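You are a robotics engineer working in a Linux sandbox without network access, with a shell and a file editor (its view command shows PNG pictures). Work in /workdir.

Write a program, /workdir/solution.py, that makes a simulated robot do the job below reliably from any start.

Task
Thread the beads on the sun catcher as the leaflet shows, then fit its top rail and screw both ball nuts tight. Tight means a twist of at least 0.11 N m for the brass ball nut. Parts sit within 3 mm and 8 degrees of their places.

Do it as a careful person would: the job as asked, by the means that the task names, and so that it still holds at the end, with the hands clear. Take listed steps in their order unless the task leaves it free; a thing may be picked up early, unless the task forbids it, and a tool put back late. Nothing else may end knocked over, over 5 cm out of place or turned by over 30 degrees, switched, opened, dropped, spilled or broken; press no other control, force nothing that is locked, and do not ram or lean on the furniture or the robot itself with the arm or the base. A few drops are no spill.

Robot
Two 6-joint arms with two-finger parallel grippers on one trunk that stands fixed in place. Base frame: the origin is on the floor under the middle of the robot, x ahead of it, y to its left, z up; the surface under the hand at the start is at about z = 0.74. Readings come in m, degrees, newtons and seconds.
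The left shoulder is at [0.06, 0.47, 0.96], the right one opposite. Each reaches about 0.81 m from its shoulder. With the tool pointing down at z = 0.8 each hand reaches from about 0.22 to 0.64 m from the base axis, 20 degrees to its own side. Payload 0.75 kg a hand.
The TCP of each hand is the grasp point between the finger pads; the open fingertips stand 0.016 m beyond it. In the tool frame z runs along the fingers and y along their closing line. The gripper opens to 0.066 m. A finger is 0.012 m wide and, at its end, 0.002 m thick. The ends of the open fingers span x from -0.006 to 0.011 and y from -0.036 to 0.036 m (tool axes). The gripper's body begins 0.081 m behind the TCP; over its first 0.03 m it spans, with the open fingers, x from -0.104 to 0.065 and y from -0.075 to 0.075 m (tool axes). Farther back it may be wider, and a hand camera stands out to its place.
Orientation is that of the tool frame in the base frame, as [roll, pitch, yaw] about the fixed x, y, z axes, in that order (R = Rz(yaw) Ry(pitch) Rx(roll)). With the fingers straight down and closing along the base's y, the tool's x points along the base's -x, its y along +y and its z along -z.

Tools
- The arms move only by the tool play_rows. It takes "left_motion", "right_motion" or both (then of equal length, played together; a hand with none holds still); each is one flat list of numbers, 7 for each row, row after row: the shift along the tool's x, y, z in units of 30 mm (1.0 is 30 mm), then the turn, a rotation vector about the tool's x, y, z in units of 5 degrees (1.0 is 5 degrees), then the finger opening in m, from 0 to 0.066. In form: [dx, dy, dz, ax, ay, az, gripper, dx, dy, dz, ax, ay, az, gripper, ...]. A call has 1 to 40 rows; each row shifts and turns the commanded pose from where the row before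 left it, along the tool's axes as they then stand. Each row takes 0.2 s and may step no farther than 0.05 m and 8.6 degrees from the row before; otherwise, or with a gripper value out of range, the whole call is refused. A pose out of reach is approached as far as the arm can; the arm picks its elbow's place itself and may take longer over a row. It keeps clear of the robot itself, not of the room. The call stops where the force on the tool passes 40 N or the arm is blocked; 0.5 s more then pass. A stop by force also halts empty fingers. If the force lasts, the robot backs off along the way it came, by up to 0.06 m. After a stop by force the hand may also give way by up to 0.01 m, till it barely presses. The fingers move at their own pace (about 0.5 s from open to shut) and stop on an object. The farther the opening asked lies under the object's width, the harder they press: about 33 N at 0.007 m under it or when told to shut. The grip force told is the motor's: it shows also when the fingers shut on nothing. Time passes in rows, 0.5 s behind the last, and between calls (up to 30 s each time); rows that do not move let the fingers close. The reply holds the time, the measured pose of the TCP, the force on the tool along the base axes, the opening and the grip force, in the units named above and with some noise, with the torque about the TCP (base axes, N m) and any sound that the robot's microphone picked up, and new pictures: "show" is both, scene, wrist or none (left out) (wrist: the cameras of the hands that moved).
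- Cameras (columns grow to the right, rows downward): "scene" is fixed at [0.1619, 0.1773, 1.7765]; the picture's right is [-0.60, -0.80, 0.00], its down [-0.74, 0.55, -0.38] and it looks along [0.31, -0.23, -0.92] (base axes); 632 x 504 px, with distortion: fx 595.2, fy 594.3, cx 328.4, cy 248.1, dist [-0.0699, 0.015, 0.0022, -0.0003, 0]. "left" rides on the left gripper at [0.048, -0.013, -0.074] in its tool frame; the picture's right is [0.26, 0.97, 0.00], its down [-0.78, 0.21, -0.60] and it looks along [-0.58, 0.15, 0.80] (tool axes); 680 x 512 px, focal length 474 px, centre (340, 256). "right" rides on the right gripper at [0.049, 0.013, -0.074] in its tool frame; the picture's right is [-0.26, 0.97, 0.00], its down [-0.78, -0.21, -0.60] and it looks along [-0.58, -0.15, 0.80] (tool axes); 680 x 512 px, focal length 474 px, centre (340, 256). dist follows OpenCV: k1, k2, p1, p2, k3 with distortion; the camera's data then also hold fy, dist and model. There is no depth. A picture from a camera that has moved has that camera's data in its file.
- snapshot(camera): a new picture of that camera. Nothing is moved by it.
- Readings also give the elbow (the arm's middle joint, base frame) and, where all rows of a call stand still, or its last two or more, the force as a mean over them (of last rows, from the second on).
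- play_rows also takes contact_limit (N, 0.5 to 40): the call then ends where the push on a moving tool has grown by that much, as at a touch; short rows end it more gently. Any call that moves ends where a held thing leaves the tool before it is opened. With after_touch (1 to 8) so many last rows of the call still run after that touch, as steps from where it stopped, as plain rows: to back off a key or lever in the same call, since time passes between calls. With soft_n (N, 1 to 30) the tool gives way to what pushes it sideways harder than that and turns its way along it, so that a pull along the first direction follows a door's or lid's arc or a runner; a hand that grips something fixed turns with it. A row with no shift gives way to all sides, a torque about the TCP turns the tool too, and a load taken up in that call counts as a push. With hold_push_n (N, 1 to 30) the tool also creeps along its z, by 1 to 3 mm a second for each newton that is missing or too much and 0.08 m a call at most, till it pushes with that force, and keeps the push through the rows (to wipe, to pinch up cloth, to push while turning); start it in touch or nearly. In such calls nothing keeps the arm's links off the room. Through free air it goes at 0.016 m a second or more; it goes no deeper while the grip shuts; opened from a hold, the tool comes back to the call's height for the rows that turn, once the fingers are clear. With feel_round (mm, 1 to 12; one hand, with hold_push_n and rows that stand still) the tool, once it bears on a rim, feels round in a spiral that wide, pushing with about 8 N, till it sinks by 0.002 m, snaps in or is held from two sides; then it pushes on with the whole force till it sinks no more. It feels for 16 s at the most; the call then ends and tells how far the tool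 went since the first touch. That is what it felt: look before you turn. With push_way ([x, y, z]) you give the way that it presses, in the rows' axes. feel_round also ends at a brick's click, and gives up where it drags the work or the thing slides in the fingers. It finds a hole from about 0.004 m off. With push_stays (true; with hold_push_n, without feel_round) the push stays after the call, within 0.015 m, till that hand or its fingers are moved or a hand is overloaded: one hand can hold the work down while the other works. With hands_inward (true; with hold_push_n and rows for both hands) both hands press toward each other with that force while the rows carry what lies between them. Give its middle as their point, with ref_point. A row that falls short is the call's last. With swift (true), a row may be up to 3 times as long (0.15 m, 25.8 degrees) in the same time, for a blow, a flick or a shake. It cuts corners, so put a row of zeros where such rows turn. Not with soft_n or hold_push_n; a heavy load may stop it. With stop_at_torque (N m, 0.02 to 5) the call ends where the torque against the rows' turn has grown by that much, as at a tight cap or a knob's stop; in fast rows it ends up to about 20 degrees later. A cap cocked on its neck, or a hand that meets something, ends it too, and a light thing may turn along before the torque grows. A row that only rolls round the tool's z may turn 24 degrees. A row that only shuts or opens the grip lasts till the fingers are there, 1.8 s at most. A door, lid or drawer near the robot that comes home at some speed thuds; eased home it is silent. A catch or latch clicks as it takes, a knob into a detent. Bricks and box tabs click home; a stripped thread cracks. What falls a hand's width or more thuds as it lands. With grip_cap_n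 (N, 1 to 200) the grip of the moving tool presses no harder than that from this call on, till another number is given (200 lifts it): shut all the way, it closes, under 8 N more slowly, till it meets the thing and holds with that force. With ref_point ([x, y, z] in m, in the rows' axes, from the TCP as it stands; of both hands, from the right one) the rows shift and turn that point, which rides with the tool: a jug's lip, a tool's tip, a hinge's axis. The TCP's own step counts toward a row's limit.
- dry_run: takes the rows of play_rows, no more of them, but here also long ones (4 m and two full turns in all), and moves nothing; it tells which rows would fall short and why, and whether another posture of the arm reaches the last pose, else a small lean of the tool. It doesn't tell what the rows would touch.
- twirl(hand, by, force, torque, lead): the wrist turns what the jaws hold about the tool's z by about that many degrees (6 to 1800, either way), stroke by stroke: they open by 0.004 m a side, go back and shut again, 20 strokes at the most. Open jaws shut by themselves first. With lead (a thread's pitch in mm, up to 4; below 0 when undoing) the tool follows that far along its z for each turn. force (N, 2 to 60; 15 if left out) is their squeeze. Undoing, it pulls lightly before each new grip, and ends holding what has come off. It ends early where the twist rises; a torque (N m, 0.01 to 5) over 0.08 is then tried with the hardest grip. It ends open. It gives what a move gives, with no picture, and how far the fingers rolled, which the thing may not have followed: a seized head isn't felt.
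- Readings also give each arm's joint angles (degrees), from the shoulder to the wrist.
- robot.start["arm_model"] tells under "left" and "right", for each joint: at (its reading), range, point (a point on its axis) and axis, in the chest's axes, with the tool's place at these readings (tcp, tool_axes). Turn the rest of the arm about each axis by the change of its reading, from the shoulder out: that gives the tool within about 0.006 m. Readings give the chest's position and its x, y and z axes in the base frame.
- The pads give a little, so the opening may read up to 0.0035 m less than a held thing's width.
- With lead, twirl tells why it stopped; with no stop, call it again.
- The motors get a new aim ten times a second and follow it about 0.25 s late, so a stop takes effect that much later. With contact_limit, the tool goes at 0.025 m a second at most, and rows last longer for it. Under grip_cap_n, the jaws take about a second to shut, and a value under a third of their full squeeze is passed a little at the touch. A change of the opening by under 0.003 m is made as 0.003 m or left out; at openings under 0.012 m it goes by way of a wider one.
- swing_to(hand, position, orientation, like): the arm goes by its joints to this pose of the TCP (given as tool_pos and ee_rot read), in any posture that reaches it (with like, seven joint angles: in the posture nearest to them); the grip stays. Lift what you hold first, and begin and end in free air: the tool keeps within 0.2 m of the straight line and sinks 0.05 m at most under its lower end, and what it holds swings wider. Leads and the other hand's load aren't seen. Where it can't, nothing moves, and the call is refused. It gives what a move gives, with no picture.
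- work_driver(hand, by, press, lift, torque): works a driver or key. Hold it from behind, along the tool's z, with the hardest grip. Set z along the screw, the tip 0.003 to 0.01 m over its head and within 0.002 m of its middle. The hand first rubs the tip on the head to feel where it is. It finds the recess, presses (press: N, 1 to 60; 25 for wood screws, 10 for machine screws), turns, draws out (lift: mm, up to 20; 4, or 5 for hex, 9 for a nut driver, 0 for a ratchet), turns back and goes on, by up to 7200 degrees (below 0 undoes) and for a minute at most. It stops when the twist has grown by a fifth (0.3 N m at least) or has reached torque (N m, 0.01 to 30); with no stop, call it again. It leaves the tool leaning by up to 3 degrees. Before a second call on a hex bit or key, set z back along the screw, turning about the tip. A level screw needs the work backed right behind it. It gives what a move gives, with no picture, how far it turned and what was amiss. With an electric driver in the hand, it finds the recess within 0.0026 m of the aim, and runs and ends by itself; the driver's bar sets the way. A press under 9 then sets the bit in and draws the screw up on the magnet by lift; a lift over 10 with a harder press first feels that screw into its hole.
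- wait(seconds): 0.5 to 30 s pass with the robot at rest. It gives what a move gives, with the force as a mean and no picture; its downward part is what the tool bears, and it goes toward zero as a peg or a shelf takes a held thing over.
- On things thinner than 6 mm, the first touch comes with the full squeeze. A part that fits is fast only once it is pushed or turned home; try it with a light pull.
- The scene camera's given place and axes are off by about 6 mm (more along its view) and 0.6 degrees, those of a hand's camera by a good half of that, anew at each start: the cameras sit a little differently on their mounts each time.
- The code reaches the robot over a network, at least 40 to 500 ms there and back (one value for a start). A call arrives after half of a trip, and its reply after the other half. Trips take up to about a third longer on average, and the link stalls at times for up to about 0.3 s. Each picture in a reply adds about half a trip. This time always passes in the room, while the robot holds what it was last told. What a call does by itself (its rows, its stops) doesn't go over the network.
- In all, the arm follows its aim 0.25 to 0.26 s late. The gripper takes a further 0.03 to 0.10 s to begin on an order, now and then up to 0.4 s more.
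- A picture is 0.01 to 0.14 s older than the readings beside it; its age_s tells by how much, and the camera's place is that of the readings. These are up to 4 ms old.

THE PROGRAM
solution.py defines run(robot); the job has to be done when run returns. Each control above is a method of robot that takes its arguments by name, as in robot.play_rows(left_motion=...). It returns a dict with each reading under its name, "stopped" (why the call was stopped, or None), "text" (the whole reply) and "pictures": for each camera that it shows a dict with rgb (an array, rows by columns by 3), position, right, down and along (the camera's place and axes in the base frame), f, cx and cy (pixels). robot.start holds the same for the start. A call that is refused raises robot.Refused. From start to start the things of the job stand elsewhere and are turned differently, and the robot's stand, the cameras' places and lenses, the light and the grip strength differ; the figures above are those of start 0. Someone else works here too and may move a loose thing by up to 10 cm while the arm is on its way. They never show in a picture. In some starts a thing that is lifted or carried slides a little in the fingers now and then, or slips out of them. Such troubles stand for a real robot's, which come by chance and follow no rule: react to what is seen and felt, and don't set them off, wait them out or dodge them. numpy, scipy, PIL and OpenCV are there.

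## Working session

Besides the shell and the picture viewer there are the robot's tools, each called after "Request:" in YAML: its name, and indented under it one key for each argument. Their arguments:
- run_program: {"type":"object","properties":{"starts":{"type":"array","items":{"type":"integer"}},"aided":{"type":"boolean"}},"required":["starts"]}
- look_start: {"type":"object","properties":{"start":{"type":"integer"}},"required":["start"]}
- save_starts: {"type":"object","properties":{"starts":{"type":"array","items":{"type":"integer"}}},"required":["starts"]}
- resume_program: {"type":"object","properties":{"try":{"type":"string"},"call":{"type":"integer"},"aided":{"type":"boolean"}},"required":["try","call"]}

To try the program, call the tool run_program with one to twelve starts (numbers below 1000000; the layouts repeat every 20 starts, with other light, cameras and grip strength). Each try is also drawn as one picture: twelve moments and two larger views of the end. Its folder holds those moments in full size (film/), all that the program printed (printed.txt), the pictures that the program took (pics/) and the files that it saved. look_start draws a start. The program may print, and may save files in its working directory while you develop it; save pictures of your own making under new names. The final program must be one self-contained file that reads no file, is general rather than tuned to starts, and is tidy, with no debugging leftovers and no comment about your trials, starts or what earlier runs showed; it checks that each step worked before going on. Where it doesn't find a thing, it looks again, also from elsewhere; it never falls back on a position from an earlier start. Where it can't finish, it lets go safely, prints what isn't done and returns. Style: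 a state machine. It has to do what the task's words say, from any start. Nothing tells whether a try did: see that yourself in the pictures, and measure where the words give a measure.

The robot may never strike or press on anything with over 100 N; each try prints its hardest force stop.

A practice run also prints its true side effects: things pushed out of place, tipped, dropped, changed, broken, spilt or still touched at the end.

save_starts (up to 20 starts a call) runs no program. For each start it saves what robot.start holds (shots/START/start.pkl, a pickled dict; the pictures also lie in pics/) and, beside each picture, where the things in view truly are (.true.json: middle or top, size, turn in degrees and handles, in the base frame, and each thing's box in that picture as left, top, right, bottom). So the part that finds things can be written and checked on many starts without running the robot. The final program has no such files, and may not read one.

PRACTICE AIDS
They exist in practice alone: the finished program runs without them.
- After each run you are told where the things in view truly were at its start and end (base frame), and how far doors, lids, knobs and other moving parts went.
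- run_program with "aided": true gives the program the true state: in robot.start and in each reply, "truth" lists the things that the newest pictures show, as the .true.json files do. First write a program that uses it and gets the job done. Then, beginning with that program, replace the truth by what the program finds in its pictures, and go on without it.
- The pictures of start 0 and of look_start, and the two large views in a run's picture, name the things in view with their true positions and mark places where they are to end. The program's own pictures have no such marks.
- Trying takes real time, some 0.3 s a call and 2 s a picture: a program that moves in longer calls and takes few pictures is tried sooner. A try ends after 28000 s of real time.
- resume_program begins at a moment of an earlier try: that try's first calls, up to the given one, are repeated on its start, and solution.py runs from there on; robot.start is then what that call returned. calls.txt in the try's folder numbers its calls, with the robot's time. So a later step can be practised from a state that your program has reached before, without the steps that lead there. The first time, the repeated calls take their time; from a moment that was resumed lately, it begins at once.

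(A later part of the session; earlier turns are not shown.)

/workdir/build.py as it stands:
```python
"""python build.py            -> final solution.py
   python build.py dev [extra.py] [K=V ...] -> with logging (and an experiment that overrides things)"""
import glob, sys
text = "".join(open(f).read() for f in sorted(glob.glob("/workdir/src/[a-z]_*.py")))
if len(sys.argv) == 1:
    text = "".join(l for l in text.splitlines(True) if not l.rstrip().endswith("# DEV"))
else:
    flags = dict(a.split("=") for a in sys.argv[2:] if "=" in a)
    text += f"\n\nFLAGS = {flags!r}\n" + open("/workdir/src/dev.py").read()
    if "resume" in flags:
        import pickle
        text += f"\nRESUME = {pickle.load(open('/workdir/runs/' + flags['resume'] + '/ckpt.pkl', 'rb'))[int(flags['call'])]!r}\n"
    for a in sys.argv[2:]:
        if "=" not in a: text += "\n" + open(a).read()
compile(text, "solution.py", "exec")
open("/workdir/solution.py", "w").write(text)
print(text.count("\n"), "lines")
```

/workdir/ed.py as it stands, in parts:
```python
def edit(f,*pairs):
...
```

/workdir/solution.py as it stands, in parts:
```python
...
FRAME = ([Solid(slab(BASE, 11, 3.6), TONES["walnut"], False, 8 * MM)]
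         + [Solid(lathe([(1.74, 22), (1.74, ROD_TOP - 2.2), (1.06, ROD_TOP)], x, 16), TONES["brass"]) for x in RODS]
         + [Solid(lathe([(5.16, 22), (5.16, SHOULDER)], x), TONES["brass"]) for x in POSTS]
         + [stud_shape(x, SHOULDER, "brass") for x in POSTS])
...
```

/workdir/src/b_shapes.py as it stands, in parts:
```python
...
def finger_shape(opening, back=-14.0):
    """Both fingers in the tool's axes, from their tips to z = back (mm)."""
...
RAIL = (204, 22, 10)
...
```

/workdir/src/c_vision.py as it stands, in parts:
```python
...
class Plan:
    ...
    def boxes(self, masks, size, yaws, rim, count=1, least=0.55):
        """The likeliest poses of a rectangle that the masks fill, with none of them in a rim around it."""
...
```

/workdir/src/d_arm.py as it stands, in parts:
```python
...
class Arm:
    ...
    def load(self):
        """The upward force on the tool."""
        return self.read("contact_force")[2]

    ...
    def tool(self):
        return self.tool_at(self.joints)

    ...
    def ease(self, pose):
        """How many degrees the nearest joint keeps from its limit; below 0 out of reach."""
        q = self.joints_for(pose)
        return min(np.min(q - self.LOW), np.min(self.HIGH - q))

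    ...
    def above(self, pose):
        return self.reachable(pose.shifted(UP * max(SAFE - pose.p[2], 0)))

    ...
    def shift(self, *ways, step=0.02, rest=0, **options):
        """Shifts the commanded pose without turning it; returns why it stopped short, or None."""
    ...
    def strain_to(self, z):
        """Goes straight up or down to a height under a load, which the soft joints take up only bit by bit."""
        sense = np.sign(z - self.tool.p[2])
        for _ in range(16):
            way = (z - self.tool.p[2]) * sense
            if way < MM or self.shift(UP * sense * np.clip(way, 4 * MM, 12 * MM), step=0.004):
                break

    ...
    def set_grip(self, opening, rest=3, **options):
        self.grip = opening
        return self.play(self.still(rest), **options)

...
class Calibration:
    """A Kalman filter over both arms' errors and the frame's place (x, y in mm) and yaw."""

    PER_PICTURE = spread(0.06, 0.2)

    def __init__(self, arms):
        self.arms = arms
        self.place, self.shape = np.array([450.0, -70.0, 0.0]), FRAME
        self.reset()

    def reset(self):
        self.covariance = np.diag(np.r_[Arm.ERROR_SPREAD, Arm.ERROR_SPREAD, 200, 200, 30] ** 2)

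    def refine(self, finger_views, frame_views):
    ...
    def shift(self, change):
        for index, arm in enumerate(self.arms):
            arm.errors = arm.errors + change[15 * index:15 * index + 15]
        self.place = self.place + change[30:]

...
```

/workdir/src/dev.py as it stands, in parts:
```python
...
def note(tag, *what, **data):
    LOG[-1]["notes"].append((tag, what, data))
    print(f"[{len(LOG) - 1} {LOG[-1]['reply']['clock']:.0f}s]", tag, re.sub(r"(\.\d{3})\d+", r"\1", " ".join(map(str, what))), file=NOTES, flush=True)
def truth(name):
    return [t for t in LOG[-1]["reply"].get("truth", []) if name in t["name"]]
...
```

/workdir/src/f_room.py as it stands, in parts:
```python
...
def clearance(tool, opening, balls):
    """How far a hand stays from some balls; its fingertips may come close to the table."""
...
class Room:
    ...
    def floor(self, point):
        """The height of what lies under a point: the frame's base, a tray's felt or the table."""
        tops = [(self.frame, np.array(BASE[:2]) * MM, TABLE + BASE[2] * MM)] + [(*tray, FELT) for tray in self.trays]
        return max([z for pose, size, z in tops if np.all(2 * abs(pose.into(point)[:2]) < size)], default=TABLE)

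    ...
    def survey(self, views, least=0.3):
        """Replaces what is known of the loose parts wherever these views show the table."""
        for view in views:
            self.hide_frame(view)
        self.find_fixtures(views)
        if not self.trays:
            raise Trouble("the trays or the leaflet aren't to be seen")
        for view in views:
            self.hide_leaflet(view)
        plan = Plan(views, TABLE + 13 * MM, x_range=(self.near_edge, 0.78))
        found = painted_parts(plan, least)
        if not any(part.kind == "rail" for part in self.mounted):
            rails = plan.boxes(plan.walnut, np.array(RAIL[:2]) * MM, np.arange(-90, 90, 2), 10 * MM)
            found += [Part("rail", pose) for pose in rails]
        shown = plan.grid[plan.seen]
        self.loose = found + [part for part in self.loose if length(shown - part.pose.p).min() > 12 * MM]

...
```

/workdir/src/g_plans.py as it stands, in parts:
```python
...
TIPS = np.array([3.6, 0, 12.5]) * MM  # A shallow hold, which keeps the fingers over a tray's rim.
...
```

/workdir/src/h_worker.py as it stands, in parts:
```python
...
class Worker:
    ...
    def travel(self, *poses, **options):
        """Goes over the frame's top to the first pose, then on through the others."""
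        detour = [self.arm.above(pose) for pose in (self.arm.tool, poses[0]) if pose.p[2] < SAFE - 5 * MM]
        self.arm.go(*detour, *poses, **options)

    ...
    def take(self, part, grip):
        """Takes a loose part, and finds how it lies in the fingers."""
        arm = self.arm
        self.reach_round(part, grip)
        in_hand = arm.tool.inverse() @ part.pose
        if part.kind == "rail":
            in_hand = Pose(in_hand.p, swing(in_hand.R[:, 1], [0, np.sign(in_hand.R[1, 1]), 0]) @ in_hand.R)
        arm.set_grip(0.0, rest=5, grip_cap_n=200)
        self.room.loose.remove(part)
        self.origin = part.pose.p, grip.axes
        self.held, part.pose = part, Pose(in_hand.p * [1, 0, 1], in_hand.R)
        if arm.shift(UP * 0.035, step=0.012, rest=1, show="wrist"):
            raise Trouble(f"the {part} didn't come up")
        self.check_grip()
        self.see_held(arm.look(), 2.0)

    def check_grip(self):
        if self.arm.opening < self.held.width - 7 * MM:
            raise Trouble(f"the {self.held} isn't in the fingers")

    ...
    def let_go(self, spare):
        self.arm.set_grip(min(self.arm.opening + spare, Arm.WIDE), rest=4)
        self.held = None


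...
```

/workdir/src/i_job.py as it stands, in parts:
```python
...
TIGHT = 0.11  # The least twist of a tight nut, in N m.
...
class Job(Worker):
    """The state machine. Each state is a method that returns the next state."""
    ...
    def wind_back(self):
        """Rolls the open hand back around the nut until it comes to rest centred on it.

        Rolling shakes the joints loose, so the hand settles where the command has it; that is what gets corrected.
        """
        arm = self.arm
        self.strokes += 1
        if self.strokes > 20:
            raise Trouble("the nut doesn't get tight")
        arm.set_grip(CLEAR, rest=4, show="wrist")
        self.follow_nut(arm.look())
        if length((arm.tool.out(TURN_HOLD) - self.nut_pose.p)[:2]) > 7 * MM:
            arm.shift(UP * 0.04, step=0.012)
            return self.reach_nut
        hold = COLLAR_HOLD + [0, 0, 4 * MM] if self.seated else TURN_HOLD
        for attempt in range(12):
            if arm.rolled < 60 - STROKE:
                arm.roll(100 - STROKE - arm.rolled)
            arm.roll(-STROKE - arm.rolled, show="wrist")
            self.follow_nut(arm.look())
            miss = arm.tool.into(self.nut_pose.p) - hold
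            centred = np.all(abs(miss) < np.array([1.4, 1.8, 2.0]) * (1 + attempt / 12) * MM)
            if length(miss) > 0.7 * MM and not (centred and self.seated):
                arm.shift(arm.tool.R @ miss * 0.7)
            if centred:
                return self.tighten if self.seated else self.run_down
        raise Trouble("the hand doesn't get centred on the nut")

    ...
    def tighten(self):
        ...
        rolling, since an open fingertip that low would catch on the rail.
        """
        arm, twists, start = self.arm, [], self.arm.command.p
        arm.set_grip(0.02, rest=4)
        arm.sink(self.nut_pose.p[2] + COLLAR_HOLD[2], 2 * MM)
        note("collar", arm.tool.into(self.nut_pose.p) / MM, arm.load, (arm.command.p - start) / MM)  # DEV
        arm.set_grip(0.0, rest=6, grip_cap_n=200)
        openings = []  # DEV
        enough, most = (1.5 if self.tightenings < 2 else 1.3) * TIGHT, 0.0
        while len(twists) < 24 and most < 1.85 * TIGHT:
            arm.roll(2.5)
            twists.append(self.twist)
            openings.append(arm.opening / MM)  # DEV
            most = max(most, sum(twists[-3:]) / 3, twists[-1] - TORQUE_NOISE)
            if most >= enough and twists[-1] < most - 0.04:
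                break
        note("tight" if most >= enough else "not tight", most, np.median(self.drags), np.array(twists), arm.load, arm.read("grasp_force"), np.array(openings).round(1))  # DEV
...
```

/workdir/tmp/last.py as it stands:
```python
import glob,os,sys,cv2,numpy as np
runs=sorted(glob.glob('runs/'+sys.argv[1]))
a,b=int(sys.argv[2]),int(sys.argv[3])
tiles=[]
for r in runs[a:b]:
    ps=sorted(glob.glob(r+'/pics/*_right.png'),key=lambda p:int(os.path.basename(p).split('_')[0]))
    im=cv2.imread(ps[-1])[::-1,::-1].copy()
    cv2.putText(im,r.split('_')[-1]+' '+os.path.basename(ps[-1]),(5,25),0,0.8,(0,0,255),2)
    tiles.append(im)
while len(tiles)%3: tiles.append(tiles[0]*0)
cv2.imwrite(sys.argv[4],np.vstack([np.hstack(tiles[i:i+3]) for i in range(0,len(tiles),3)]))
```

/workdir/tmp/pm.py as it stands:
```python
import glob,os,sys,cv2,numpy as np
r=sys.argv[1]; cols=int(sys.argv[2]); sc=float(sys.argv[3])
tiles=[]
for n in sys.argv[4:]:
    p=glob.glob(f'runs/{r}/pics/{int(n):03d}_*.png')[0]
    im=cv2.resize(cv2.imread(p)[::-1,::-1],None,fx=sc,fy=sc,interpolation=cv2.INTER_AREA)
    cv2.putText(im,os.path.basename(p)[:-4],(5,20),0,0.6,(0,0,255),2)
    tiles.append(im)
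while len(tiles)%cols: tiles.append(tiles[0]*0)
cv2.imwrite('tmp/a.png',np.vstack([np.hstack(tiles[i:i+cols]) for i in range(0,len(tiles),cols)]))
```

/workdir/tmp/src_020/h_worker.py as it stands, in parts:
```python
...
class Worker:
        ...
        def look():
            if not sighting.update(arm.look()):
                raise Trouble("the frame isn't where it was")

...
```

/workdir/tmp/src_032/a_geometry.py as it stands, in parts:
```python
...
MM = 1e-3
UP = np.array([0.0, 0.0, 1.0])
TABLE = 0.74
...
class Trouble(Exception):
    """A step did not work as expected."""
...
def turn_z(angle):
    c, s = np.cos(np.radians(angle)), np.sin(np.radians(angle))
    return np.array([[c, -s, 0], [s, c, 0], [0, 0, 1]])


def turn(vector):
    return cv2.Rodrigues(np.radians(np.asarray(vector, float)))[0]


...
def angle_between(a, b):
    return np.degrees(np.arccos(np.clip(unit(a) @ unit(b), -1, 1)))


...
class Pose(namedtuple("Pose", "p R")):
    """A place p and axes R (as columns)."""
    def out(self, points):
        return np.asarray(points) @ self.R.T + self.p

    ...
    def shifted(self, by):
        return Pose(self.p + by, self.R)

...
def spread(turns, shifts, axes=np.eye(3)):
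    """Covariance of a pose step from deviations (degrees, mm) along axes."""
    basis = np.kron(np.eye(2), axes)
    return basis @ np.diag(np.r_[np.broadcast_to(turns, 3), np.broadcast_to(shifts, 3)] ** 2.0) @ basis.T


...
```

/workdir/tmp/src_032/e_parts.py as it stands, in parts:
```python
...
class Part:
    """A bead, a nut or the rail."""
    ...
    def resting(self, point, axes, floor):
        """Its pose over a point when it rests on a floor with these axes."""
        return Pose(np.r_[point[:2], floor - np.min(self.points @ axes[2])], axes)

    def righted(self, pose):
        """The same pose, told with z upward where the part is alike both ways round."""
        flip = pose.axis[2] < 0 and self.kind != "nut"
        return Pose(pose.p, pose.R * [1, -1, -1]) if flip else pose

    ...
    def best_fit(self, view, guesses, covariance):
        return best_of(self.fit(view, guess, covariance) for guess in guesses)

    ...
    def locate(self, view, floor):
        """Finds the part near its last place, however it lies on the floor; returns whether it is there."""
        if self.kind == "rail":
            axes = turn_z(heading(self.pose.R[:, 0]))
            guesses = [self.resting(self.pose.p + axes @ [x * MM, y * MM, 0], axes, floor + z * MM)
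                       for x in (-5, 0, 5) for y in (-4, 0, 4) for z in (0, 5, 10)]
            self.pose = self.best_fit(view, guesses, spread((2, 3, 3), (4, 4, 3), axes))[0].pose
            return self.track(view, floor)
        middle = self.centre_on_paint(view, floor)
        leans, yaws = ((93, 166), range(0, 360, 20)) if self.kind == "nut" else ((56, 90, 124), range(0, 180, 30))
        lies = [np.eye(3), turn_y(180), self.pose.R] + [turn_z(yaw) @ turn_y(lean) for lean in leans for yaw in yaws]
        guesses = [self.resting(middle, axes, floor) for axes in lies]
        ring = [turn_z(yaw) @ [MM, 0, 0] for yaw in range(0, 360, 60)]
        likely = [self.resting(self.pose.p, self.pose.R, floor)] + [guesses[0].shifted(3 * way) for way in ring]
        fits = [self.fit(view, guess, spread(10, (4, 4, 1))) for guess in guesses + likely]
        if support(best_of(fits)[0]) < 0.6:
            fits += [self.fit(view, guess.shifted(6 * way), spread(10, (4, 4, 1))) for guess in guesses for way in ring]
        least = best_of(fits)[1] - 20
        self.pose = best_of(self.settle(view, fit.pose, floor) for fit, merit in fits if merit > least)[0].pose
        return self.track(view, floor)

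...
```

```bash
cd /workdir && cat > t36.py <<'E'
import glob,pickle,numpy as np
np.set_printoptions(precision=1,suppress=True,linewidth=220)
for r in sorted(glob.glob('runs/02[5-7]*')+glob.glob('runs/032*')):
    try: log=pickle.load(open(r+'/log.pkl','rb'))
    except Exception as e: continue
    seq=[];out=[]
    for i,e in enumerate(log):
        for tag,what,data in e['notes']:
            if tag=='nut': seq.append(np.array(data['pose'][1]))
            if tag=='tight' and seq:
                d=(seq[-1]-seq[0])*1e3; rr=np.hypot(seq[0][0]-.06,seq[0][1]+.47)
                out.append(f"r={rr:.3f} at {seq[0][:2]*1e3} drift {d[:2]} n={len(seq)}"); seq=[]
    print(r[5:],' | '.join(out), [ (np.round(w[2],3) if len(w)>2 and w[2] is not None and not np.isscalar(w[2]) and False else '') for e in log for t,w,d in e['notes'] if t=='xx'])
E
python t36.py
```

```text
025_start1 r=0.535 at [312.2   1.7] drift [-47.6 -49.8] n=382 | r=0.497 at [ 421.3 -128.8] drift [-1.9 -4.9] n=23 []
025_start2 r=0.509 at [317.6 -31.5] drift [28.3 -7.6] n=363 | r=0.365 at [ 319.5 -213.6] drift [-2.3 -1.8] n=63 []
025_start3 r=0.514 at [261.8   2.6] drift [-4.   0.4] n=27 | r=0.366 at [ 273.7 -172.5] drift [-2.3 -0.4] n=25 []
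025_start4 r=0.362 at [ 288.1 -188.6] drift [-4.6 -3.3] n=37 | r=0.510 at [291.8 -16. ] drift [-13.3  -0. ] n=38 []
025_start6 r=0.557 at [ 490.2 -116.8] drift [-4.4 -4.1] n=32 | r=0.551 at [354.2  -3.6] drift [-11.2 -14.2] n=56 []
025_start7 r=0.518 at [ 425.5 -102.2] drift [ -9.6 -12.2] n=31 | r=0.496 at [267.4 -19.8] drift [-3.3 -6.6] n=34 []
026_start10 r=0.521 at [412.2 -85.8] drift [ -3.3 -12.2] n=28 | r=0.449 at [237.6 -57.7] drift [0.3 0.5] n=27 []
026_start11 r=0.541 at [ 477.2 -126.1] drift [-1.3 -3.4] n=25 | r=0.541 at [344.9  -9.7] drift [-14.3  -5. ] n=36 []
026_start12 r=0.535 at [302.    6.9] drift [2.3 4.5] n=29 | r=0.393 at [ 308.3 -164.8] drift [ 0.7 -2.4] n=24 []
026_start13  []
026_start8 r=0.521 at [423.  -96.3] drift [-2.3 -5.7] n=29 | r=0.476 at [256.7 -36.9] drift [ 0.1 -2.2] n=24 []
026_start9 r=0.525 at [ 450.8 -118.7] drift [-1.  -3.9] n=24 | r=0.528 at [315.5  -8.5] drift [-1.9 -3.4] n=24 []
027_start13 r=0.520 at [407.7 -82.8] drift [ 0.7 -0.5] n=27 | r=0.525 at [262.   14.9] drift [3.1 8.2] n=29 []
027_start14 r=0.513 at [270.7  -2.4] drift [-2.8  1. ] n=29 | r=0.362 at [ 274.1 -177.7] drift [ 0.9 -0.7] n=24 []
027_start15 r=0.406 at [ 347.7 -183.9] drift [ 2.5 -0.1] n=25 | r=0.546 at [349.9  -7.9] drift [3.4 2.3] n=27 []
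027_start16 r=0.413 at [ 363.6 -189.5] drift [-2.5 -2.1] n=24 | r=0.540 at [351.  -15.4] drift [-1.7 -0.1] n=25 []
027_start17 r=0.518 at [ 430.7 -108.1] drift [-4.7 -8.5] n=30 | r=0.506 at [281.7 -15.1] drift [-0.7 -2.8] n=24 []
027_start18 r=0.532 at [300.5   4.3] drift [0.  0.5] n=27 | r=0.403 at [ 327.8 -169.2] drift [-2.6 -1.9] n=24 []
027_start19 r=0.508 at [267.7  -6.8] drift [0.8 2.1] n=26 | r=0.352 at [ 260.9 -181.3] drift [ 2.8 -0.6] n=25 []
032_start20 r=0.415 at [ 352.9 -175.5] drift [ 1.3 -2.4] n=27 | r=0.546 at [343.1  -2.6] drift [2.4 9. ] n=34 []
032_start21 r=0.530 at [314.7  -5.2] drift [-0.6 -1. ] n=25 | r=0.533 at [ 455.  -111.4] drift [-4.2 -6.1] n=27 []
032_start22 r=0.505 at [317.8 -35.2] drift [3.3 2.2] n=26 | r=0.366 at [ 316.1 -208.9] drift [0.5 0.2] n=27 []
032_start23 r=0.514 at [266.1   1.3] drift [0.1 0.6] n=24 | r=0.364 at [ 273.9 -175.2] drift [ 2.3 -1.3] n=24 []
032_start24 r=0.363 at [ 293.  -191.6] drift [ 0.5 -1. ] n=27 | r=0.510 at [293.  -16.5] drift [-2.3 -0.1] n=25 []
032_start25 r=0.523 at [428.4 -98.9] drift [-4.3 -7. ] n=32 | r=0.502 at [272.9 -15.2] drift [ 0.2 -1.7] n=25 []
032_start26 r=0.562 at [ 488.3 -105.9] drift [-1.7 -3.4] n=38 | r=0.570 at [360.8  14.1] drift [-3.6 -0.2] n=50 []
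032_start27 r=0.516 at [ 423.1 -103.5] drift [-3.2 -7.7] n=29 | r=0.495 at [268.4 -21.5] drift [1.9 3.4] n=25 []
032_start28 r=0.524 at [423.3 -92.5] drift [ -8.1 -13.3] n=36 | r=0.492 at [261.7 -21.1] drift [0.5 1.7] n=25 []
032_start29 r=0.526 at [ 452.7 -119.8] drift [-2.2 -4.5] n=36 | r=0.528 at [317.3  -8.8] drift [-3.  -2.1] n=26 []
032_start30 r=0.506 at [401.8 -96.6] drift [ -5.4 -11.7] n=33 | r=0.489 at [246.3 -17.4] drift [0.2 0.9] n=25 []
032_start31 r=0.538 at [ 478.8 -133. ] drift [-2.7 -5.5] n=27 | r=0.539 at [349.3 -15. ] drift [-8.4 -3.8] n=32 []
```

```bash
cd /workdir && cat > tmp/e.py <<'E'
import sys; sys.path.insert(0,'/workdir')
from ed import edit
edit('e_parts.py',
 ('''            self.pose = self.best_fit(view, guesses, spread((2, 3, 3), (4, 4, 3), axes))[0].pose
''','''            on_edge = axes @ turn([90, 0, 0])
            guesses += [self.resting(self.pose.p + axes[:, 1] * y * MM, on_edge, floor) for y in range(-8, 9, 4)]
            self.pose = self.best_fit(view, guesses, spread((2, 3, 3), (4, 4, 3), axes))[0].pose
'''))
edit('f_room.py',
 ('''            rails = plan.boxes(plan.walnut, np.array(RAIL[:2]) * MM, np.arange(-90, 90, 2), 10 * MM)
            found += [Part("rail", pose) for pose in rails]
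''','''            flat, on_edge = (plan.boxes(plan.walnut, (RAIL[0] * MM, width * MM), np.arange(-90, 90, 2), 10 * MM)
                             for width in RAIL[1:])
            found += [Part("rail", pose) for pose in flat or on_edge]
'''))
edit('h_worker.py',
 ('''        arm.set_grip(0.0, rest=5, grip_cap_n=200)
        self.room.loose.remove(part)
''','''        arm.set_grip(0.0, rest=5, grip_cap_n=200)
        if part.kind == "rail" and abs(arm.opening / MM - RAIL[2]) < 4.5:
            self.tip_over(part)
            raise Trouble("the rail stood on its edge")
        self.room.loose.remove(part)
'''),
 ('''    def check_grip(self):
''','''    def tip_over(self, rail):
        """Pushes the rail, which stands on its edge between the fingers, over to the side with more room."""
        arm, balls = self.arm, self.room.balls(rail)
        arm.set_grip(0.03)
        arm.strain_to(arm.tool.p[2] - arm.tool.out(TIPS)[2] + self.room.floor(rail.pose.p) + 16 * MM)
        ways = [arm.tool.R[:, 1] * [1, 1, 0] * side * 0.026 for side in (1, -1)]
        note("tip", arm.tool.out(TIPS)[2], [clearance(arm.tool.shifted(way), 0.03, balls) for way in ways])  # DEV
        arm.shift(max(ways, key=lambda way: clearance(arm.tool.shifted(way), 0.03, balls)), step=0.003, rest=2)

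    def check_grip(self):
'''))
edit('i_job.py',
 ('enough, most = (1.5 if self.tightenings < 2 else 1.3) * TIGHT, 0.0','enough, most = max(1.7 - 0.1 * self.tightenings, 1.3) * TIGHT, 0.0'),
 ('if self.strokes > 20:','if self.strokes > 23:'))
E
python tmp/e.py; cat > e9.py <<'E'
_fit, _tick, _take, DROPPED, TIPPED = Job.fit_rail, Job.tick_off, Job.tip_over, [], []
def tip_over(self, rail):
    TIPPED.append(1); print("tipping; seen lean", round(angle_between(rail.righted(rail.pose).axis, UP)), truth("rail"))
    _take(self, rail)
    self.arm.look(); print("after", truth("rail"))
def fit_rail(self):
    if len(DROPPED) >= 12 or len(TIPPED) >= 3: return _fit(self)
    DROPPED.append(self.step)
    arm = self.arm
    rng = np.random.default_rng(len(DROPPED))
    spot = self.room.trays[1][0].p if len(DROPPED) % 3 else self.origin[0]
    for _ in range(100):
        axes = turn_z(rng.uniform(-180, 180)) @ self.grip.axes @ turn([rng.choice([-1, 1]) * rng.uniform(50, 65), 0, 0])
        pose = Pose(np.r_[spot[:2], TABLE + rng.uniform(0.07, 0.1)], axes)
        if arm.ease(pose) > 5 and arm.ease(arm.above(pose)) > 5 and clearance(pose, 0.066, self.room.balls()) > 0.005: break
    else: pose = arm.tool
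    self.travel(pose, rest=1)
    self.let_go(0.04)
    self.setbacks = 0; arm.snags = []; self.tried = []
    raise Trouble("dropped for a test")
def tick_off(self):
    _tick(self)
    if self.step.kind == "rail": self.todo = [[]]
Job.fit_rail, Job.tick_off, Job.tip_over = fit_rail, tick_off, tip_over
E
grep -n -B1 -A3 "chosen Step(kind='rail'" runs/032_start22/notes.txt | cut -c1-200
```

```text
493-[697 1338s] state choose 697
494:[697 1338s] chosen Step(kind='rail', x=0, z=129.7) right [ 0.56 -0.4   0.75]
495-[697 1338s] state fetch 697
496-[698 1343s] track rail [ 555.95 -399.96  750.02] 0 [130.  15.   0.   0.   0.  15.   0.   0.  19.   0.   0.] [243  16   0   0   0  16   0   0  21   0   0]
497-[698 1343s] mounting 7.999 [(90.303, 0, 0.036), (90.923, 0, 0.036)]
```

```bash
cd /workdir && python build.py dev e9.py resume=032_start22 call=697 state=choose
```

```text
2369 lines
```

Request:
resume_program:
  try: "032_start22"
  call: 697
  aided: true

```text
start 22: the program ran to its end; ended at 2113 s after 339 calls; force stops 0; side effects: none; picture: runs/034_start22/film.png
truly, at the start (base frame, m): sun catcher frame middle [0.431, -0.149, 0.812], turned 59.0 degrees; big blue round bead middle [0.371, 0.149, 0.75], turned -91.0 degrees; big green bicone bead middle [0.325, 0.017, 0.75], turned 124.0 degrees; big yellow round bead middle [0.413, -0.315, 0.755], turned 115.0 degrees; big red barrel bead middle [0.483, -0.309, 0.755], turned -26.0 degrees; big purple bicone bead middle [0.492, 0.019, 0.75], turned -153.0 degrees; big green bicone bead middle [0.334, -0.324, 0.75], turned 102.0 degrees; big yellow round bead middle [0.499, 0.235, 0.755], turned 83.0 degrees; big orange round bead middle [0.395, -0.37, 0.755], turned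 114.0 degrees; big blue round bead middle [0.421, 0.022, 0.75], turned 138.0 degrees; big red barrel bead middle [0.485, -0.405, 0.755], turned -69.0 degrees; big blue round bead middle [0.446, 0.159, 0.755], turned 140.0 degrees; big green bicone bead middle [0.404, 0.242, 0.755], turned -172.0 degrees; big yellow round bead middle [0.509, 0.15, 0.755], turned -136.0 degrees; big red barrel bead middle [0.467, 0.236, 0.755], turned -54.0 degrees; big purple bicone bead middle [0.337, -0.503, 0.751], turned 10.0 degrees
truly, at the end (base frame, m): sun catcher frame middle [0.309, -0.122, 0.812], turned 91.0 degrees; big blue round bead middle [0.308, -0.082, 0.772], turned 31.0 degrees; big green bicone bead middle [0.308, -0.082, 0.792], turned 146.0 degrees; big yellow round bead middle [0.309, -0.123, 0.792], turned -174.0 degrees; big red barrel bead middle [0.308, -0.082, 0.832], turned -101.0 degrees; big purple bicone bead middle [0.308, -0.081, 0.852], turned 168.0 degrees; big green bicone bead middle [0.309, -0.122, 0.772], turned -161.0 degrees; big yellow round bead middle [0.308, -0.082, 0.812], turned 171.0 degrees; big orange round bead middle [0.309, -0.122, 0.812], turned -167.0 degrees; big blue round bead middle [0.309, -0.122, 0.832], turned -41.0 degrees; big red barrel bead middle [0.309, -0.161, 0.832], turned -39.0 degrees; big blue round bead middle [0.31, -0.163, 0.772], turned -167.0 degrees; big green bicone bead middle [0.309, -0.162, 0.792], turned 169.0 degrees; big yellow round bead middle [0.309, -0.162, 0.812], turned -119.0 degrees; big red barrel bead middle [0.308, -0.122, 0.852], turned 114.0 degrees; big purple bicone bead middle [0.309, -0.162, 0.852], turned 26.0 degrees
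Setback: dropped for a test.
Setback: dropped for a test.
Setback: dropped for a test.
Setback: dropped for a test.
tipping; seen lean 90 []
after []
Setback: the rail stood on its edge.
tipping; seen lean 90 []
after []
Setback: the rail stood on its edge.
Setback: dropped for a test.
Setback: the rail isn't where it was.
tipping; seen lean 90 []
after []
Setback: the rail stood on its edge.
The sun catcher is assembled.
cpu 58 calls 340
```

```bash
cd /workdir && grep -E "TROUBLE|track|tip|grasp|surveyed|stopped" runs/034_start22/notes.txt | cut -c1-230; cat mv.py
```

```text
[1 1343s] track rail [ 556.4  -400.    750.13] 0 [135.  15.   0.   0.   0.  16.   0.   0.  19.   0.   0.] [242  16   0   0   0  16   0   0  22   0   0]
[5 1347s] track rail [ 556.34 -400.11  750.07] 0 [204.  17.   0.   0.   0.  15.   0.  24.   0.   0.   0.] [314  19   0   0   0  20   0  27   0   0   0]
[7 1350s] grasp rail (90.376, 0, 0.036) at [ 4.47 -0.87 12.28] left -0.229
[11 1362s] TROUBLE dropped for a test
[34 1417s] surveyed 3 ['nut', 'nut', 'rail']
[36 1428s] track rail [ 483.91 -409.8   750.07] 0 [189.   0.   0.  15.   0.   0.   0.   0.  18.  10.   0.] [235   0   0  16   0   0   0   0  21  16   0]
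[40 1432s] track rail [ 483.44 -410.12  750.17] 0 [277.   0.   0.  13.   0.   0.   0.  20.   0.  16.   0.] [314   0   0  19   0   0   0  26   0  20   0]
[42 1434s] grasp rail (23.426, 0, 0.036) at [ 3.29 -0.4  12.56] left 0.100
[46 1445s] TROUBLE dropped for a test
[69 1500s] surveyed 3 ['nut', 'nut', 'rail']
[71 1510s] track rail [ 474.93 -387.09  750.12] 0 [83.  0.  0. 15.  0.  0.  0.  0. 19. 15.  0.] [138   0   0  16   0   0   0   0  21  16   0]
[75 1515s] track rail [ 474.68 -387.15  750.08] 0 [231.   0.   0.  15.   0.   0.   0.  22.   0.  18.   0.] [313   0   0  19   0   0   0  26   0  20   0]
[77 1517s] grasp rail (4.969, 0, 0.036) at [ 2.68  0.15 12.62] left 0.137
[81 1531s] TROUBLE dropped for a test
[104 1588s] surveyed 3 ['nut', 'nut', 'rail']
[106 1598s] track rail [ 477.18 -394.22  750.15] 0 [165.   0.   0.  10.   0.   0.   0.   0.  19.  12.   0.] [240   0   0  16   0   0   0   0  21  16   0]
[110 1603s] track rail [ 477.13 -394.2   750.07] 0 [270.   0.   0.  16.   0.   0.   0.  20.   0.  15.   0.] [313   0   0  19   0   0   0  26   0  19   0]
[112 1606s] grasp rail (-0.380, 0, 0.036) at [ 3.68  0.6  13.16] left 0.678
[116 1616s] TROUBLE dropped for a test
[139 1672s] surveyed 3 ['nut', 'nut', 'rail']
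[141 1682s] track rail [ 488.06 -373.28  756.95] 88 [98.  0.  0.  0.  0.  0.  0. 15.  0. 12.  0.] [98  0  0  0  0  0  0 17  0 14  0]
[141 1682s] state regrasp 838
[141 1682s] regrasp ((-24.106, 42, 0.019), array([ 0.45, -0.39,  0.76]), -109.190, 42.0)
[142 1689s] track rail [ 488.57 -372.39  756.55] 89 [81.  0.  0.  0.  0.  0.  0.  0.  0.  0.  0.] [83  0  0  0  0  0  0  0  0  0  0]
[148 1697s] track rail [ 488.36 -372.86  756.5 ] 90 [97.  0.  0.  0.  0.  0.  0.  0.  0.  0.  0.] [99  0  0  0  0  0  0  0  0  0  0]
[151 1701s] grasp rail (-24.106, 42, 0.019) at [ 0.25  2.73 11.26] left -1.210
[155 1706s] tip 0.761 [0.003, 0.017]
[157 1710s] TROUBLE the rail stood on its edge
[177 1755s] surveyed 3 ['nut', 'nut', 'rail']
[179 1765s] track rail [ 482.35 -389.44  756.34] 90 [46.  0.  0.  0.  0.  0.  0.  0.  0.  0.  0.] [127   0   0   0   0   0   0   0   0   0   0]
[183 1770s] track rail [ 482.28 -389.61  756.03] 90 [82.  0.  0.  0.  0.  0.  0.  0.  0.  0.  0.] [155   0   0   0   0   0   0   0   0   0   0]
[186 1773s] grasp rail (-22.832, 0, 0.036) at [ 3.56  0.4  11.64] left -0.844
[191 1779s] tip 0.761 [-0.001, 0.041]
[193 1783s] TROUBLE the rail stood on its edge
[213 1826s] surveyed 3 ['nut', 'nut', 'rail']
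[215 1839s] track rail [ 474.02 -409.18  750.07] 0 [114.  14.   0.   0.   0.  13.   0.   0.  20.   0.   0.] [244  16   0   0   0  16   0   0  21   0   0]
[219 1844s] track rail [ 474.23 -409.32  750.04] 0 [210.  14.   0.   0.   0.  16.   0.  20.   0.   0.   0.] [316  19   0   0   0  20   0  27   0   0   0]
[221 1847s] grasp rail (157.304, 0, 0.036) at [ 3.95 -0.78 11.57] left -0.949
[225 1860s] TROUBLE dropped for a test
[248 1915s] surveyed 3 ['nut', 'nut', 'rail']
[250 1929s] track rail [ 473.15 -377.66  759.6 ] 1 [121.   1.   0.   0.   0.   0.   0.   0.   0.   0.   0.] [261  16   0   0   0  16   0  21   0   0   0]
[251 1938s] track rail [ 476.01 -372.62  758.1 ] 90 [33.  0.  0.  0.  0.  0.  0.  0.  0.  0.  0.] [126   0   0   0   0   0   0   0   0   0   0]
[251 1938s] TROUBLE the rail isn't where it was
[271 1981s] surveyed 3 ['nut', 'nut', 'rail']
[273 1992s] track rail [ 478.37 -373.43  756.48] 89 [45.  0.  0.  0.  0.  0.  0.  0.  0.  0.  0.] [127   0   0   0   0   0   0   0   0   0   0]
[277 1997s] track rail [ 478.03 -374.46  756.11] 89 [99.  0.  0.  0.  0.  0.  0.  0.  0.  0.  0.] [152   0   0   0   0   0   0   0   0   0   0]
[279 2000s] track rail [ 478.19 -374.03  756.21] 90 [117.   0.   0.   0.   0.   0.   0.   0.   0.   0.   0.] [153   0   0   0   0   0   0   0   0   0   0]
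[282 2003s] grasp rail (-16.905, 0, 0.036) at [ 2.41  0.57 11.92] left -0.574
[287 2009s] tip 0.761 [0.012, 0.029]
[289 2013s] TROUBLE the rail stood on its edge
[309 2056s] surveyed 3 ['nut', 'nut', 'rail']
[311 2069s] track rail [ 473.85 -389.49  749.71] 0 [105.  15.   0.   0.   0.  16.   0.   0.  18.   0.   0.] [243  16   0   0   0  16   0   0  21   0   0]
[315 2074s] track rail [ 474.52 -389.77  749.85] 0 [175.  18.   0.   0.   0.  18.   0.  20.   0.   0.   0.] [316  19   0   0   0  20   0  27   0   0   0]
[317 2077s] grasp rail (163.210, 0, 0.036) at [ 4.37  0.55 11.63] left -0.903
"""mv.py RUN i j k ... : montage of the pictures of these calls (a-b: all with pictures)"""
from lib import *
def pics(R, args):
    idx=[]
    for a in args:
        if '-' in a:
            lo,hi=map(int,a.split('-')); idx+=[i for i in range(lo,hi+1) if R.log[i]['reply']['pictures']]
        else: idx.append(int(a))
    return idx
def sheet(ims, labels, cols=4, width=1500):
    w=width//cols; out=[]
    for im,l in zip(ims,labels):
        im=cv2.resize(np.ascontiguousarray(im),(w,int(w*im.shape[0]/im.shape[1])),interpolation=cv2.INTER_AREA); cv2.putText(im,str(l),(4,18),0,.6,(255,255,255),2); out.append(im)
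    while len(out)%cols: out.append(out[0]*0)
    cv2.imwrite('/workdir/tmp/a.png',np.vstack([np.hstack(out[k:k+cols]) for k in range(0,len(out),cols)]))
if __name__=='__main__':
    R=Run(sys.argv[1]); idx=pics(R,sys.argv[2:])
    sheet([R.view(i).rgb[::-1,::-1,::-1] for i in idx],idx,4 if len(idx)>6 else 3)
```

```bash
cd /workdir && cat > tmp/e.py <<'E'
import sys; sys.path.insert(0,'/workdir')
from ed import edit
edit('h_worker.py',
 ('''        arm.strain_to(arm.tool.p[2] - arm.tool.out(TIPS)[2] + self.room.floor(rail.pose.p) + 16 * MM)
''','''        lowest = arm.tool.out(finger_shape(arm.opening)[0].points)[:, 2].min()
        arm.strain_to(arm.tool.p[2] - lowest + self.room.floor(rail.pose.p) + 15 * MM)
'''),
 ('note("tip", arm.tool.out(TIPS)[2],','note("tip", arm.tool.out(finger_shape(arm.opening)[0].points)[:, 2].min() / MM,'))
E
python tmp/e.py; sed -i 's/default_rng(len(DROPPED))/default_rng(len(DROPPED) + 3)/; s/len(TIPPED) >= 3/len(TIPPED) >= 5/; s/rng.uniform(50, 65)/rng.uniform(58, 70)/' e9.py; python build.py dev e9.py resume=032_start22 call=697 state=choose; grep -E "mounting" runs/034_start22/notes.txt | cut -c1-200
```

```text
2370 lines
[1 1343s] mounting 8.005 [(90.376, 0, 0.036), (90.923, 0, 0.036)]
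[36 1428s] mounting 3.541 [(23.426, 0, 0.036), (90.998, 0, 0.036)]
[71 1510s] mounting 2.939 [(4.969, 0, 0.036), (91.008, 0, 0.036)]
[106 1598s] mounting 3.229 [(-0.380, 0, 0.036), (91.012, 0, 0.036)]
[141 1682s] mounting inf None
[179 1765s] mounting 29.760 [(-22.832, 0, 0.036), (91.029, 0, 0.036)]
[215 1839s] mounting 37.448 [(157.304, 0, 0.036), (91.033, 0, 0.036)]
[250 1929s] mounting 4.488 [(-16.957, 0, 0.036), (91.027, 0, 0.036)]
[273 1992s] mounting 5.621 [(-16.905, 0, 0.036), (91.068, 0, 0.036)]
[311 2069s] mounting 37.667 [(163.210, 0, 0.036), (91.113, 0, 0.036)]
```

Request:
resume_program:
  try: "032_start22"
  call: 697
  aided: true

```text
start 22: the program ran to its end; ended at 2624 s after 536 calls; force stops 0; side effects: none; picture: runs/035_start22/film.png
truly, at the start (base frame, m): sun catcher frame middle [0.431, -0.149, 0.812], turned 59.0 degrees; big blue round bead middle [0.371, 0.149, 0.75], turned -91.0 degrees; big green bicone bead middle [0.325, 0.017, 0.75], turned 124.0 degrees; big yellow round bead middle [0.413, -0.315, 0.755], turned 115.0 degrees; big red barrel bead middle [0.483, -0.309, 0.755], turned -26.0 degrees; big purple bicone bead middle [0.492, 0.019, 0.75], turned -153.0 degrees; big green bicone bead middle [0.334, -0.324, 0.75], turned 102.0 degrees; big yellow round bead middle [0.499, 0.235, 0.755], turned 83.0 degrees; big orange round bead middle [0.395, -0.37, 0.755], turned 114.0 degrees; big blue round bead middle [0.421, 0.022, 0.75], turned 138.0 degrees; big red barrel bead middle [0.485, -0.405, 0.755], turned -69.0 degrees; big blue round bead middle [0.446, 0.159, 0.755], turned 140.0 degrees; big green bicone bead middle [0.404, 0.242, 0.755], turned -172.0 degrees; big yellow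 round bead middle [0.509, 0.15, 0.755], turned -136.0 degrees; big red barrel bead middle [0.467, 0.236, 0.755], turned -54.0 degrees; big purple bicone bead middle [0.337, -0.503, 0.751], turned 10.0 degrees
truly, at the end (base frame, m): sun catcher frame middle [0.309, -0.122, 0.812], turned 91.0 degrees; big blue round bead middle [0.308, -0.082, 0.772], turned 31.0 degrees; big green bicone bead middle [0.308, -0.082, 0.792], turned 146.0 degrees; big yellow round bead middle [0.309, -0.122, 0.792], turned -174.0 degrees; big red barrel bead middle [0.308, -0.082, 0.832], turned -101.0 degrees; big purple bicone bead middle [0.308, -0.081, 0.852], turned 168.0 degrees; big green bicone bead middle [0.309, -0.122, 0.772], turned -161.0 degrees; big yellow round bead middle [0.308, -0.082, 0.812], turned 171.0 degrees; big orange round bead middle [0.309, -0.122, 0.812], turned -167.0 degrees; big blue round bead middle [0.309, -0.122, 0.832], turned -41.0 degrees; big red barrel bead middle [0.309, -0.161, 0.832], turned -39.0 degrees; big blue round bead middle [0.31, -0.163, 0.772], turned -167.0 degrees; big green bicone bead middle [0.309, -0.162, 0.792], turned 169.0 degrees; big yellow round bead middle [0.309, -0.162, 0.812], turned -119.0 degrees; big red barrel bead middle [0.308, -0.122, 0.852], turned 114.0 degrees; big purple bicone bead middle [0.309, -0.162, 0.852], turned 26.0 degrees
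Setback: dropped for a test.
Setback: dropped for a test.
Setback: dropped for a test.
Setback: dropped for a test.
Setback: dropped for a test.
Setback: dropped for a test.
Setback: dropped for a test.
Setback: dropped for a test.
Setback: the rail isn't where it was.
tipping; seen lean 90 []
after []
Setback: the rail stood on its edge.
Setback: dropped for a test.
Setback: dropped for a test.
Setback: dropped for a test.
Setback: dropped for a test.
The sun catcher is assembled.
cpu 98 calls 537
```

```bash
cd /workdir && grep -E "TROUBLE|track|tip|stopped|regrasp" runs/035_start22/notes.txt | cut -c1-170 | sed -n '22,42p'; N=$(grep "isn't where" runs/035_start22/notes.txt | sed 's/\[\([0-9]*\) .*/\1/'); T=$(grep "\] tip" runs/035_start22/notes.txt | sed 's/\[\([0-9]*\) .*/\1/'); rm -f tmp/a.png; python mv.py 035_start22 $((N-1))-$N $((T-14))-$((T+4)) $((T+24))-$((T+27))
```

```text
[253 1955s] track rail [ 475.88 -401.22  750.18] 0 [185.   0.   0.  14.   0.   0.   0.   0.  18.  14.   0.] [238   0   0  16   0   0   0   0  21  16   0]
[257 1960s] track rail [ 475.8  -401.54  750.18] 0 [270.   0.   0.  12.   0.   0.   0.  20.   0.  15.   0.] [314   0   0  19   0   0   0  27   0  20   0]
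[263 1973s] TROUBLE dropped for a test
[288 2041s] track rail [ 492.4  -375.84  757.02] 88 [140.   0.   0.  11.   0.   6.   0.  13.   0.  13.   0.] [166   0   0  18   0  21   0  18   0  16   0]
[288 2041s] state regrasp 985
[288 2041s] regrasp ((141.191, 32, 0.019), array([ 0.45, -0.39,  0.76]), 130.809, 31.999)
[289 2048s] track rail [ 491.37 -377.06  756.17] 89 [31.  0.  0.  0.  0.  0.  0.  0.  0.  0.  0.] [88  0  0  0  0  0  0  0  0  0  0]
[293 2053s] track rail [ 491.41 -377.02  756.42] 90 [17.  0.  0.  0.  0.  0.  0.  0.  0.  0.  0.] [101   0   0   0   0   0   0   0   0   0   0]
[293 2053s] TROUBLE the rail isn't where it was
[315 2109s] track rail [ 492.99 -375.44  756.19] 88 [129.   0.   0.  13.   0.   0.   0.  16.   0.  11.   0.] [136   0   0  16   0   0   0  17   0  15   0]
[315 2109s] state regrasp 1012
[315 2109s] regrasp ((-38.860, -28, 0.019), array([ 0.45, -0.39,  0.76]), -109.190, 27.999)
[316 2116s] track rail [ 493.8  -374.74  756.14] 90 [73.  0.  0.  0.  0.  0.  0.  0.  0.  0.  0.] [157   0   0   0   0   0   0   0   0   0   0]
[321 2122s] track rail [ 493.76 -374.8   756.19] 90 [138.   0.   0.   0.   0.   0.   0.   0.   0.   0.   0.] [174   0   0   0   0   0   0   0   0   0   0]
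[329 2132s] tip 760.814 [0.002, 0.026]
[331 2136s] TROUBLE the rail stood on its edge
[353 2192s] track rail [ 485.24 -385.32  749.97] 0 [163.   0.   0.  15.   0.   0.   0.   0.  21.  12.   0.] [241   0   0  16   0   0   0   0  21  16   0]
[357 2198s] track rail [ 484.91 -385.09  750.28] 0 [265.   0.   0.  10.   0.   0.   0.  18.   0.  20.   0.] [317   0   0  19   0   0   0  26   0  20   0]
[363 2210s] TROUBLE dropped for a test
[388 2276s] track rail [ 484.58 -392.44  749.74] 0 [58.  0.  0. 16.  0.  0.  0.  0. 19. 16.  0.] [135   0   0  17   0   0   0   0  22  17   0]
[393 2282s] track rail [ 484.43 -392.83  749.96] 0 [224.   0.   0.  18.   0.   0.   0.  18.   0.  17.   0.] [313   0   0  19   0   0   0  27   0  20   0]
```

View /workdir/tmp/a.png

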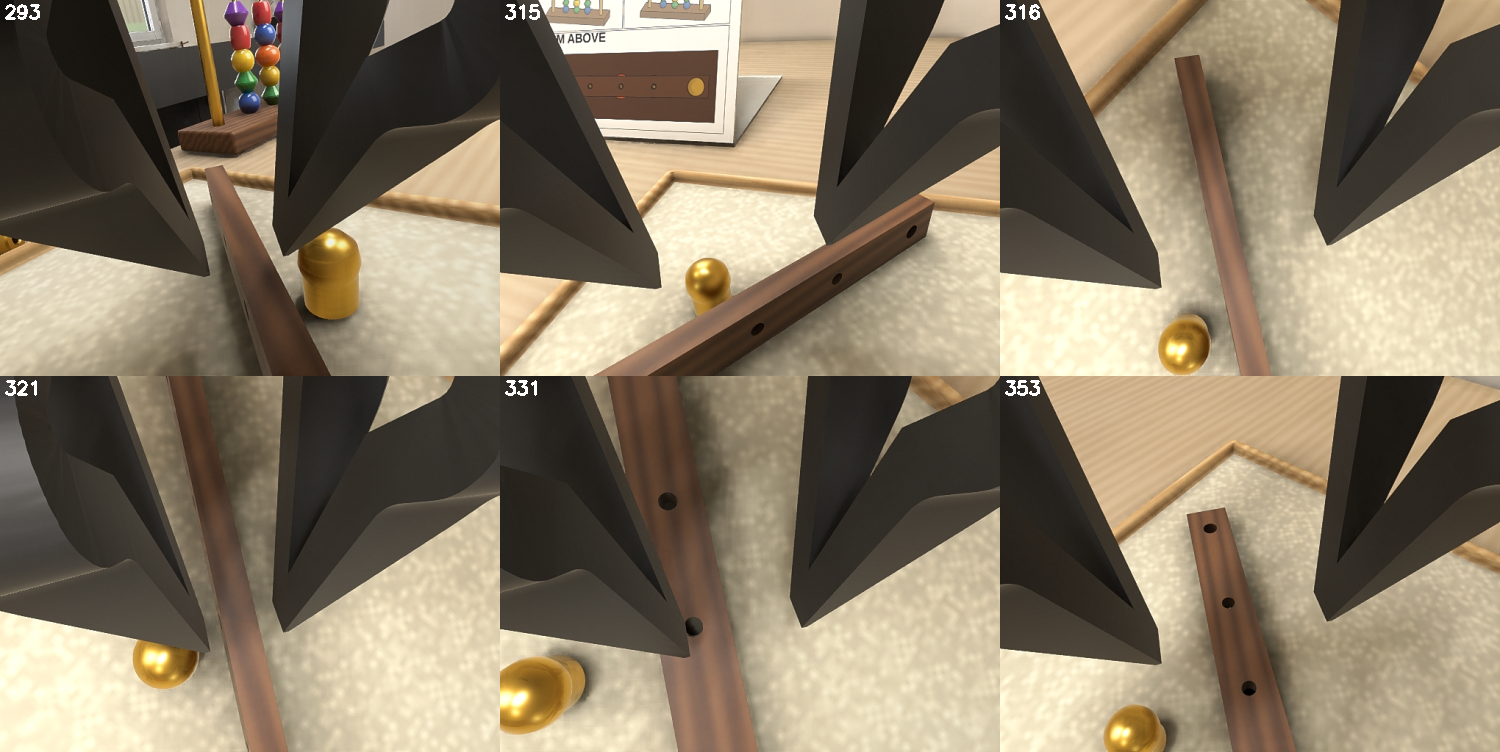

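```bash
cd /workdir && cat > tmp/e.py <<'E'
import sys; sys.path.insert(0,'/workdir')
from ed import edit
edit('d_arm.py',
 ('''    PER_PICTURE = spread(0.06, 0.2)
''','''    PER_PICTURE = spread(0.06, 0.2)
    FIRST_LOOK = (450.0, -70.0, 0.0)  # The search for the frame begins in the middle of the work area.
'''),
 ('np.array([450.0, -70.0, 0.0]), FRAME','np.array(self.FIRST_LOOK), FRAME'))
E
python tmp/e.py; python build.py && awk 'length>120' solution.py | wc -l; grep -c "note(\|DEV\|checkpoint" solution.py; cp solution.py tmp/final_036.py; cp -r src tmp/src_036
```

```text
2232 lines
0
0
```

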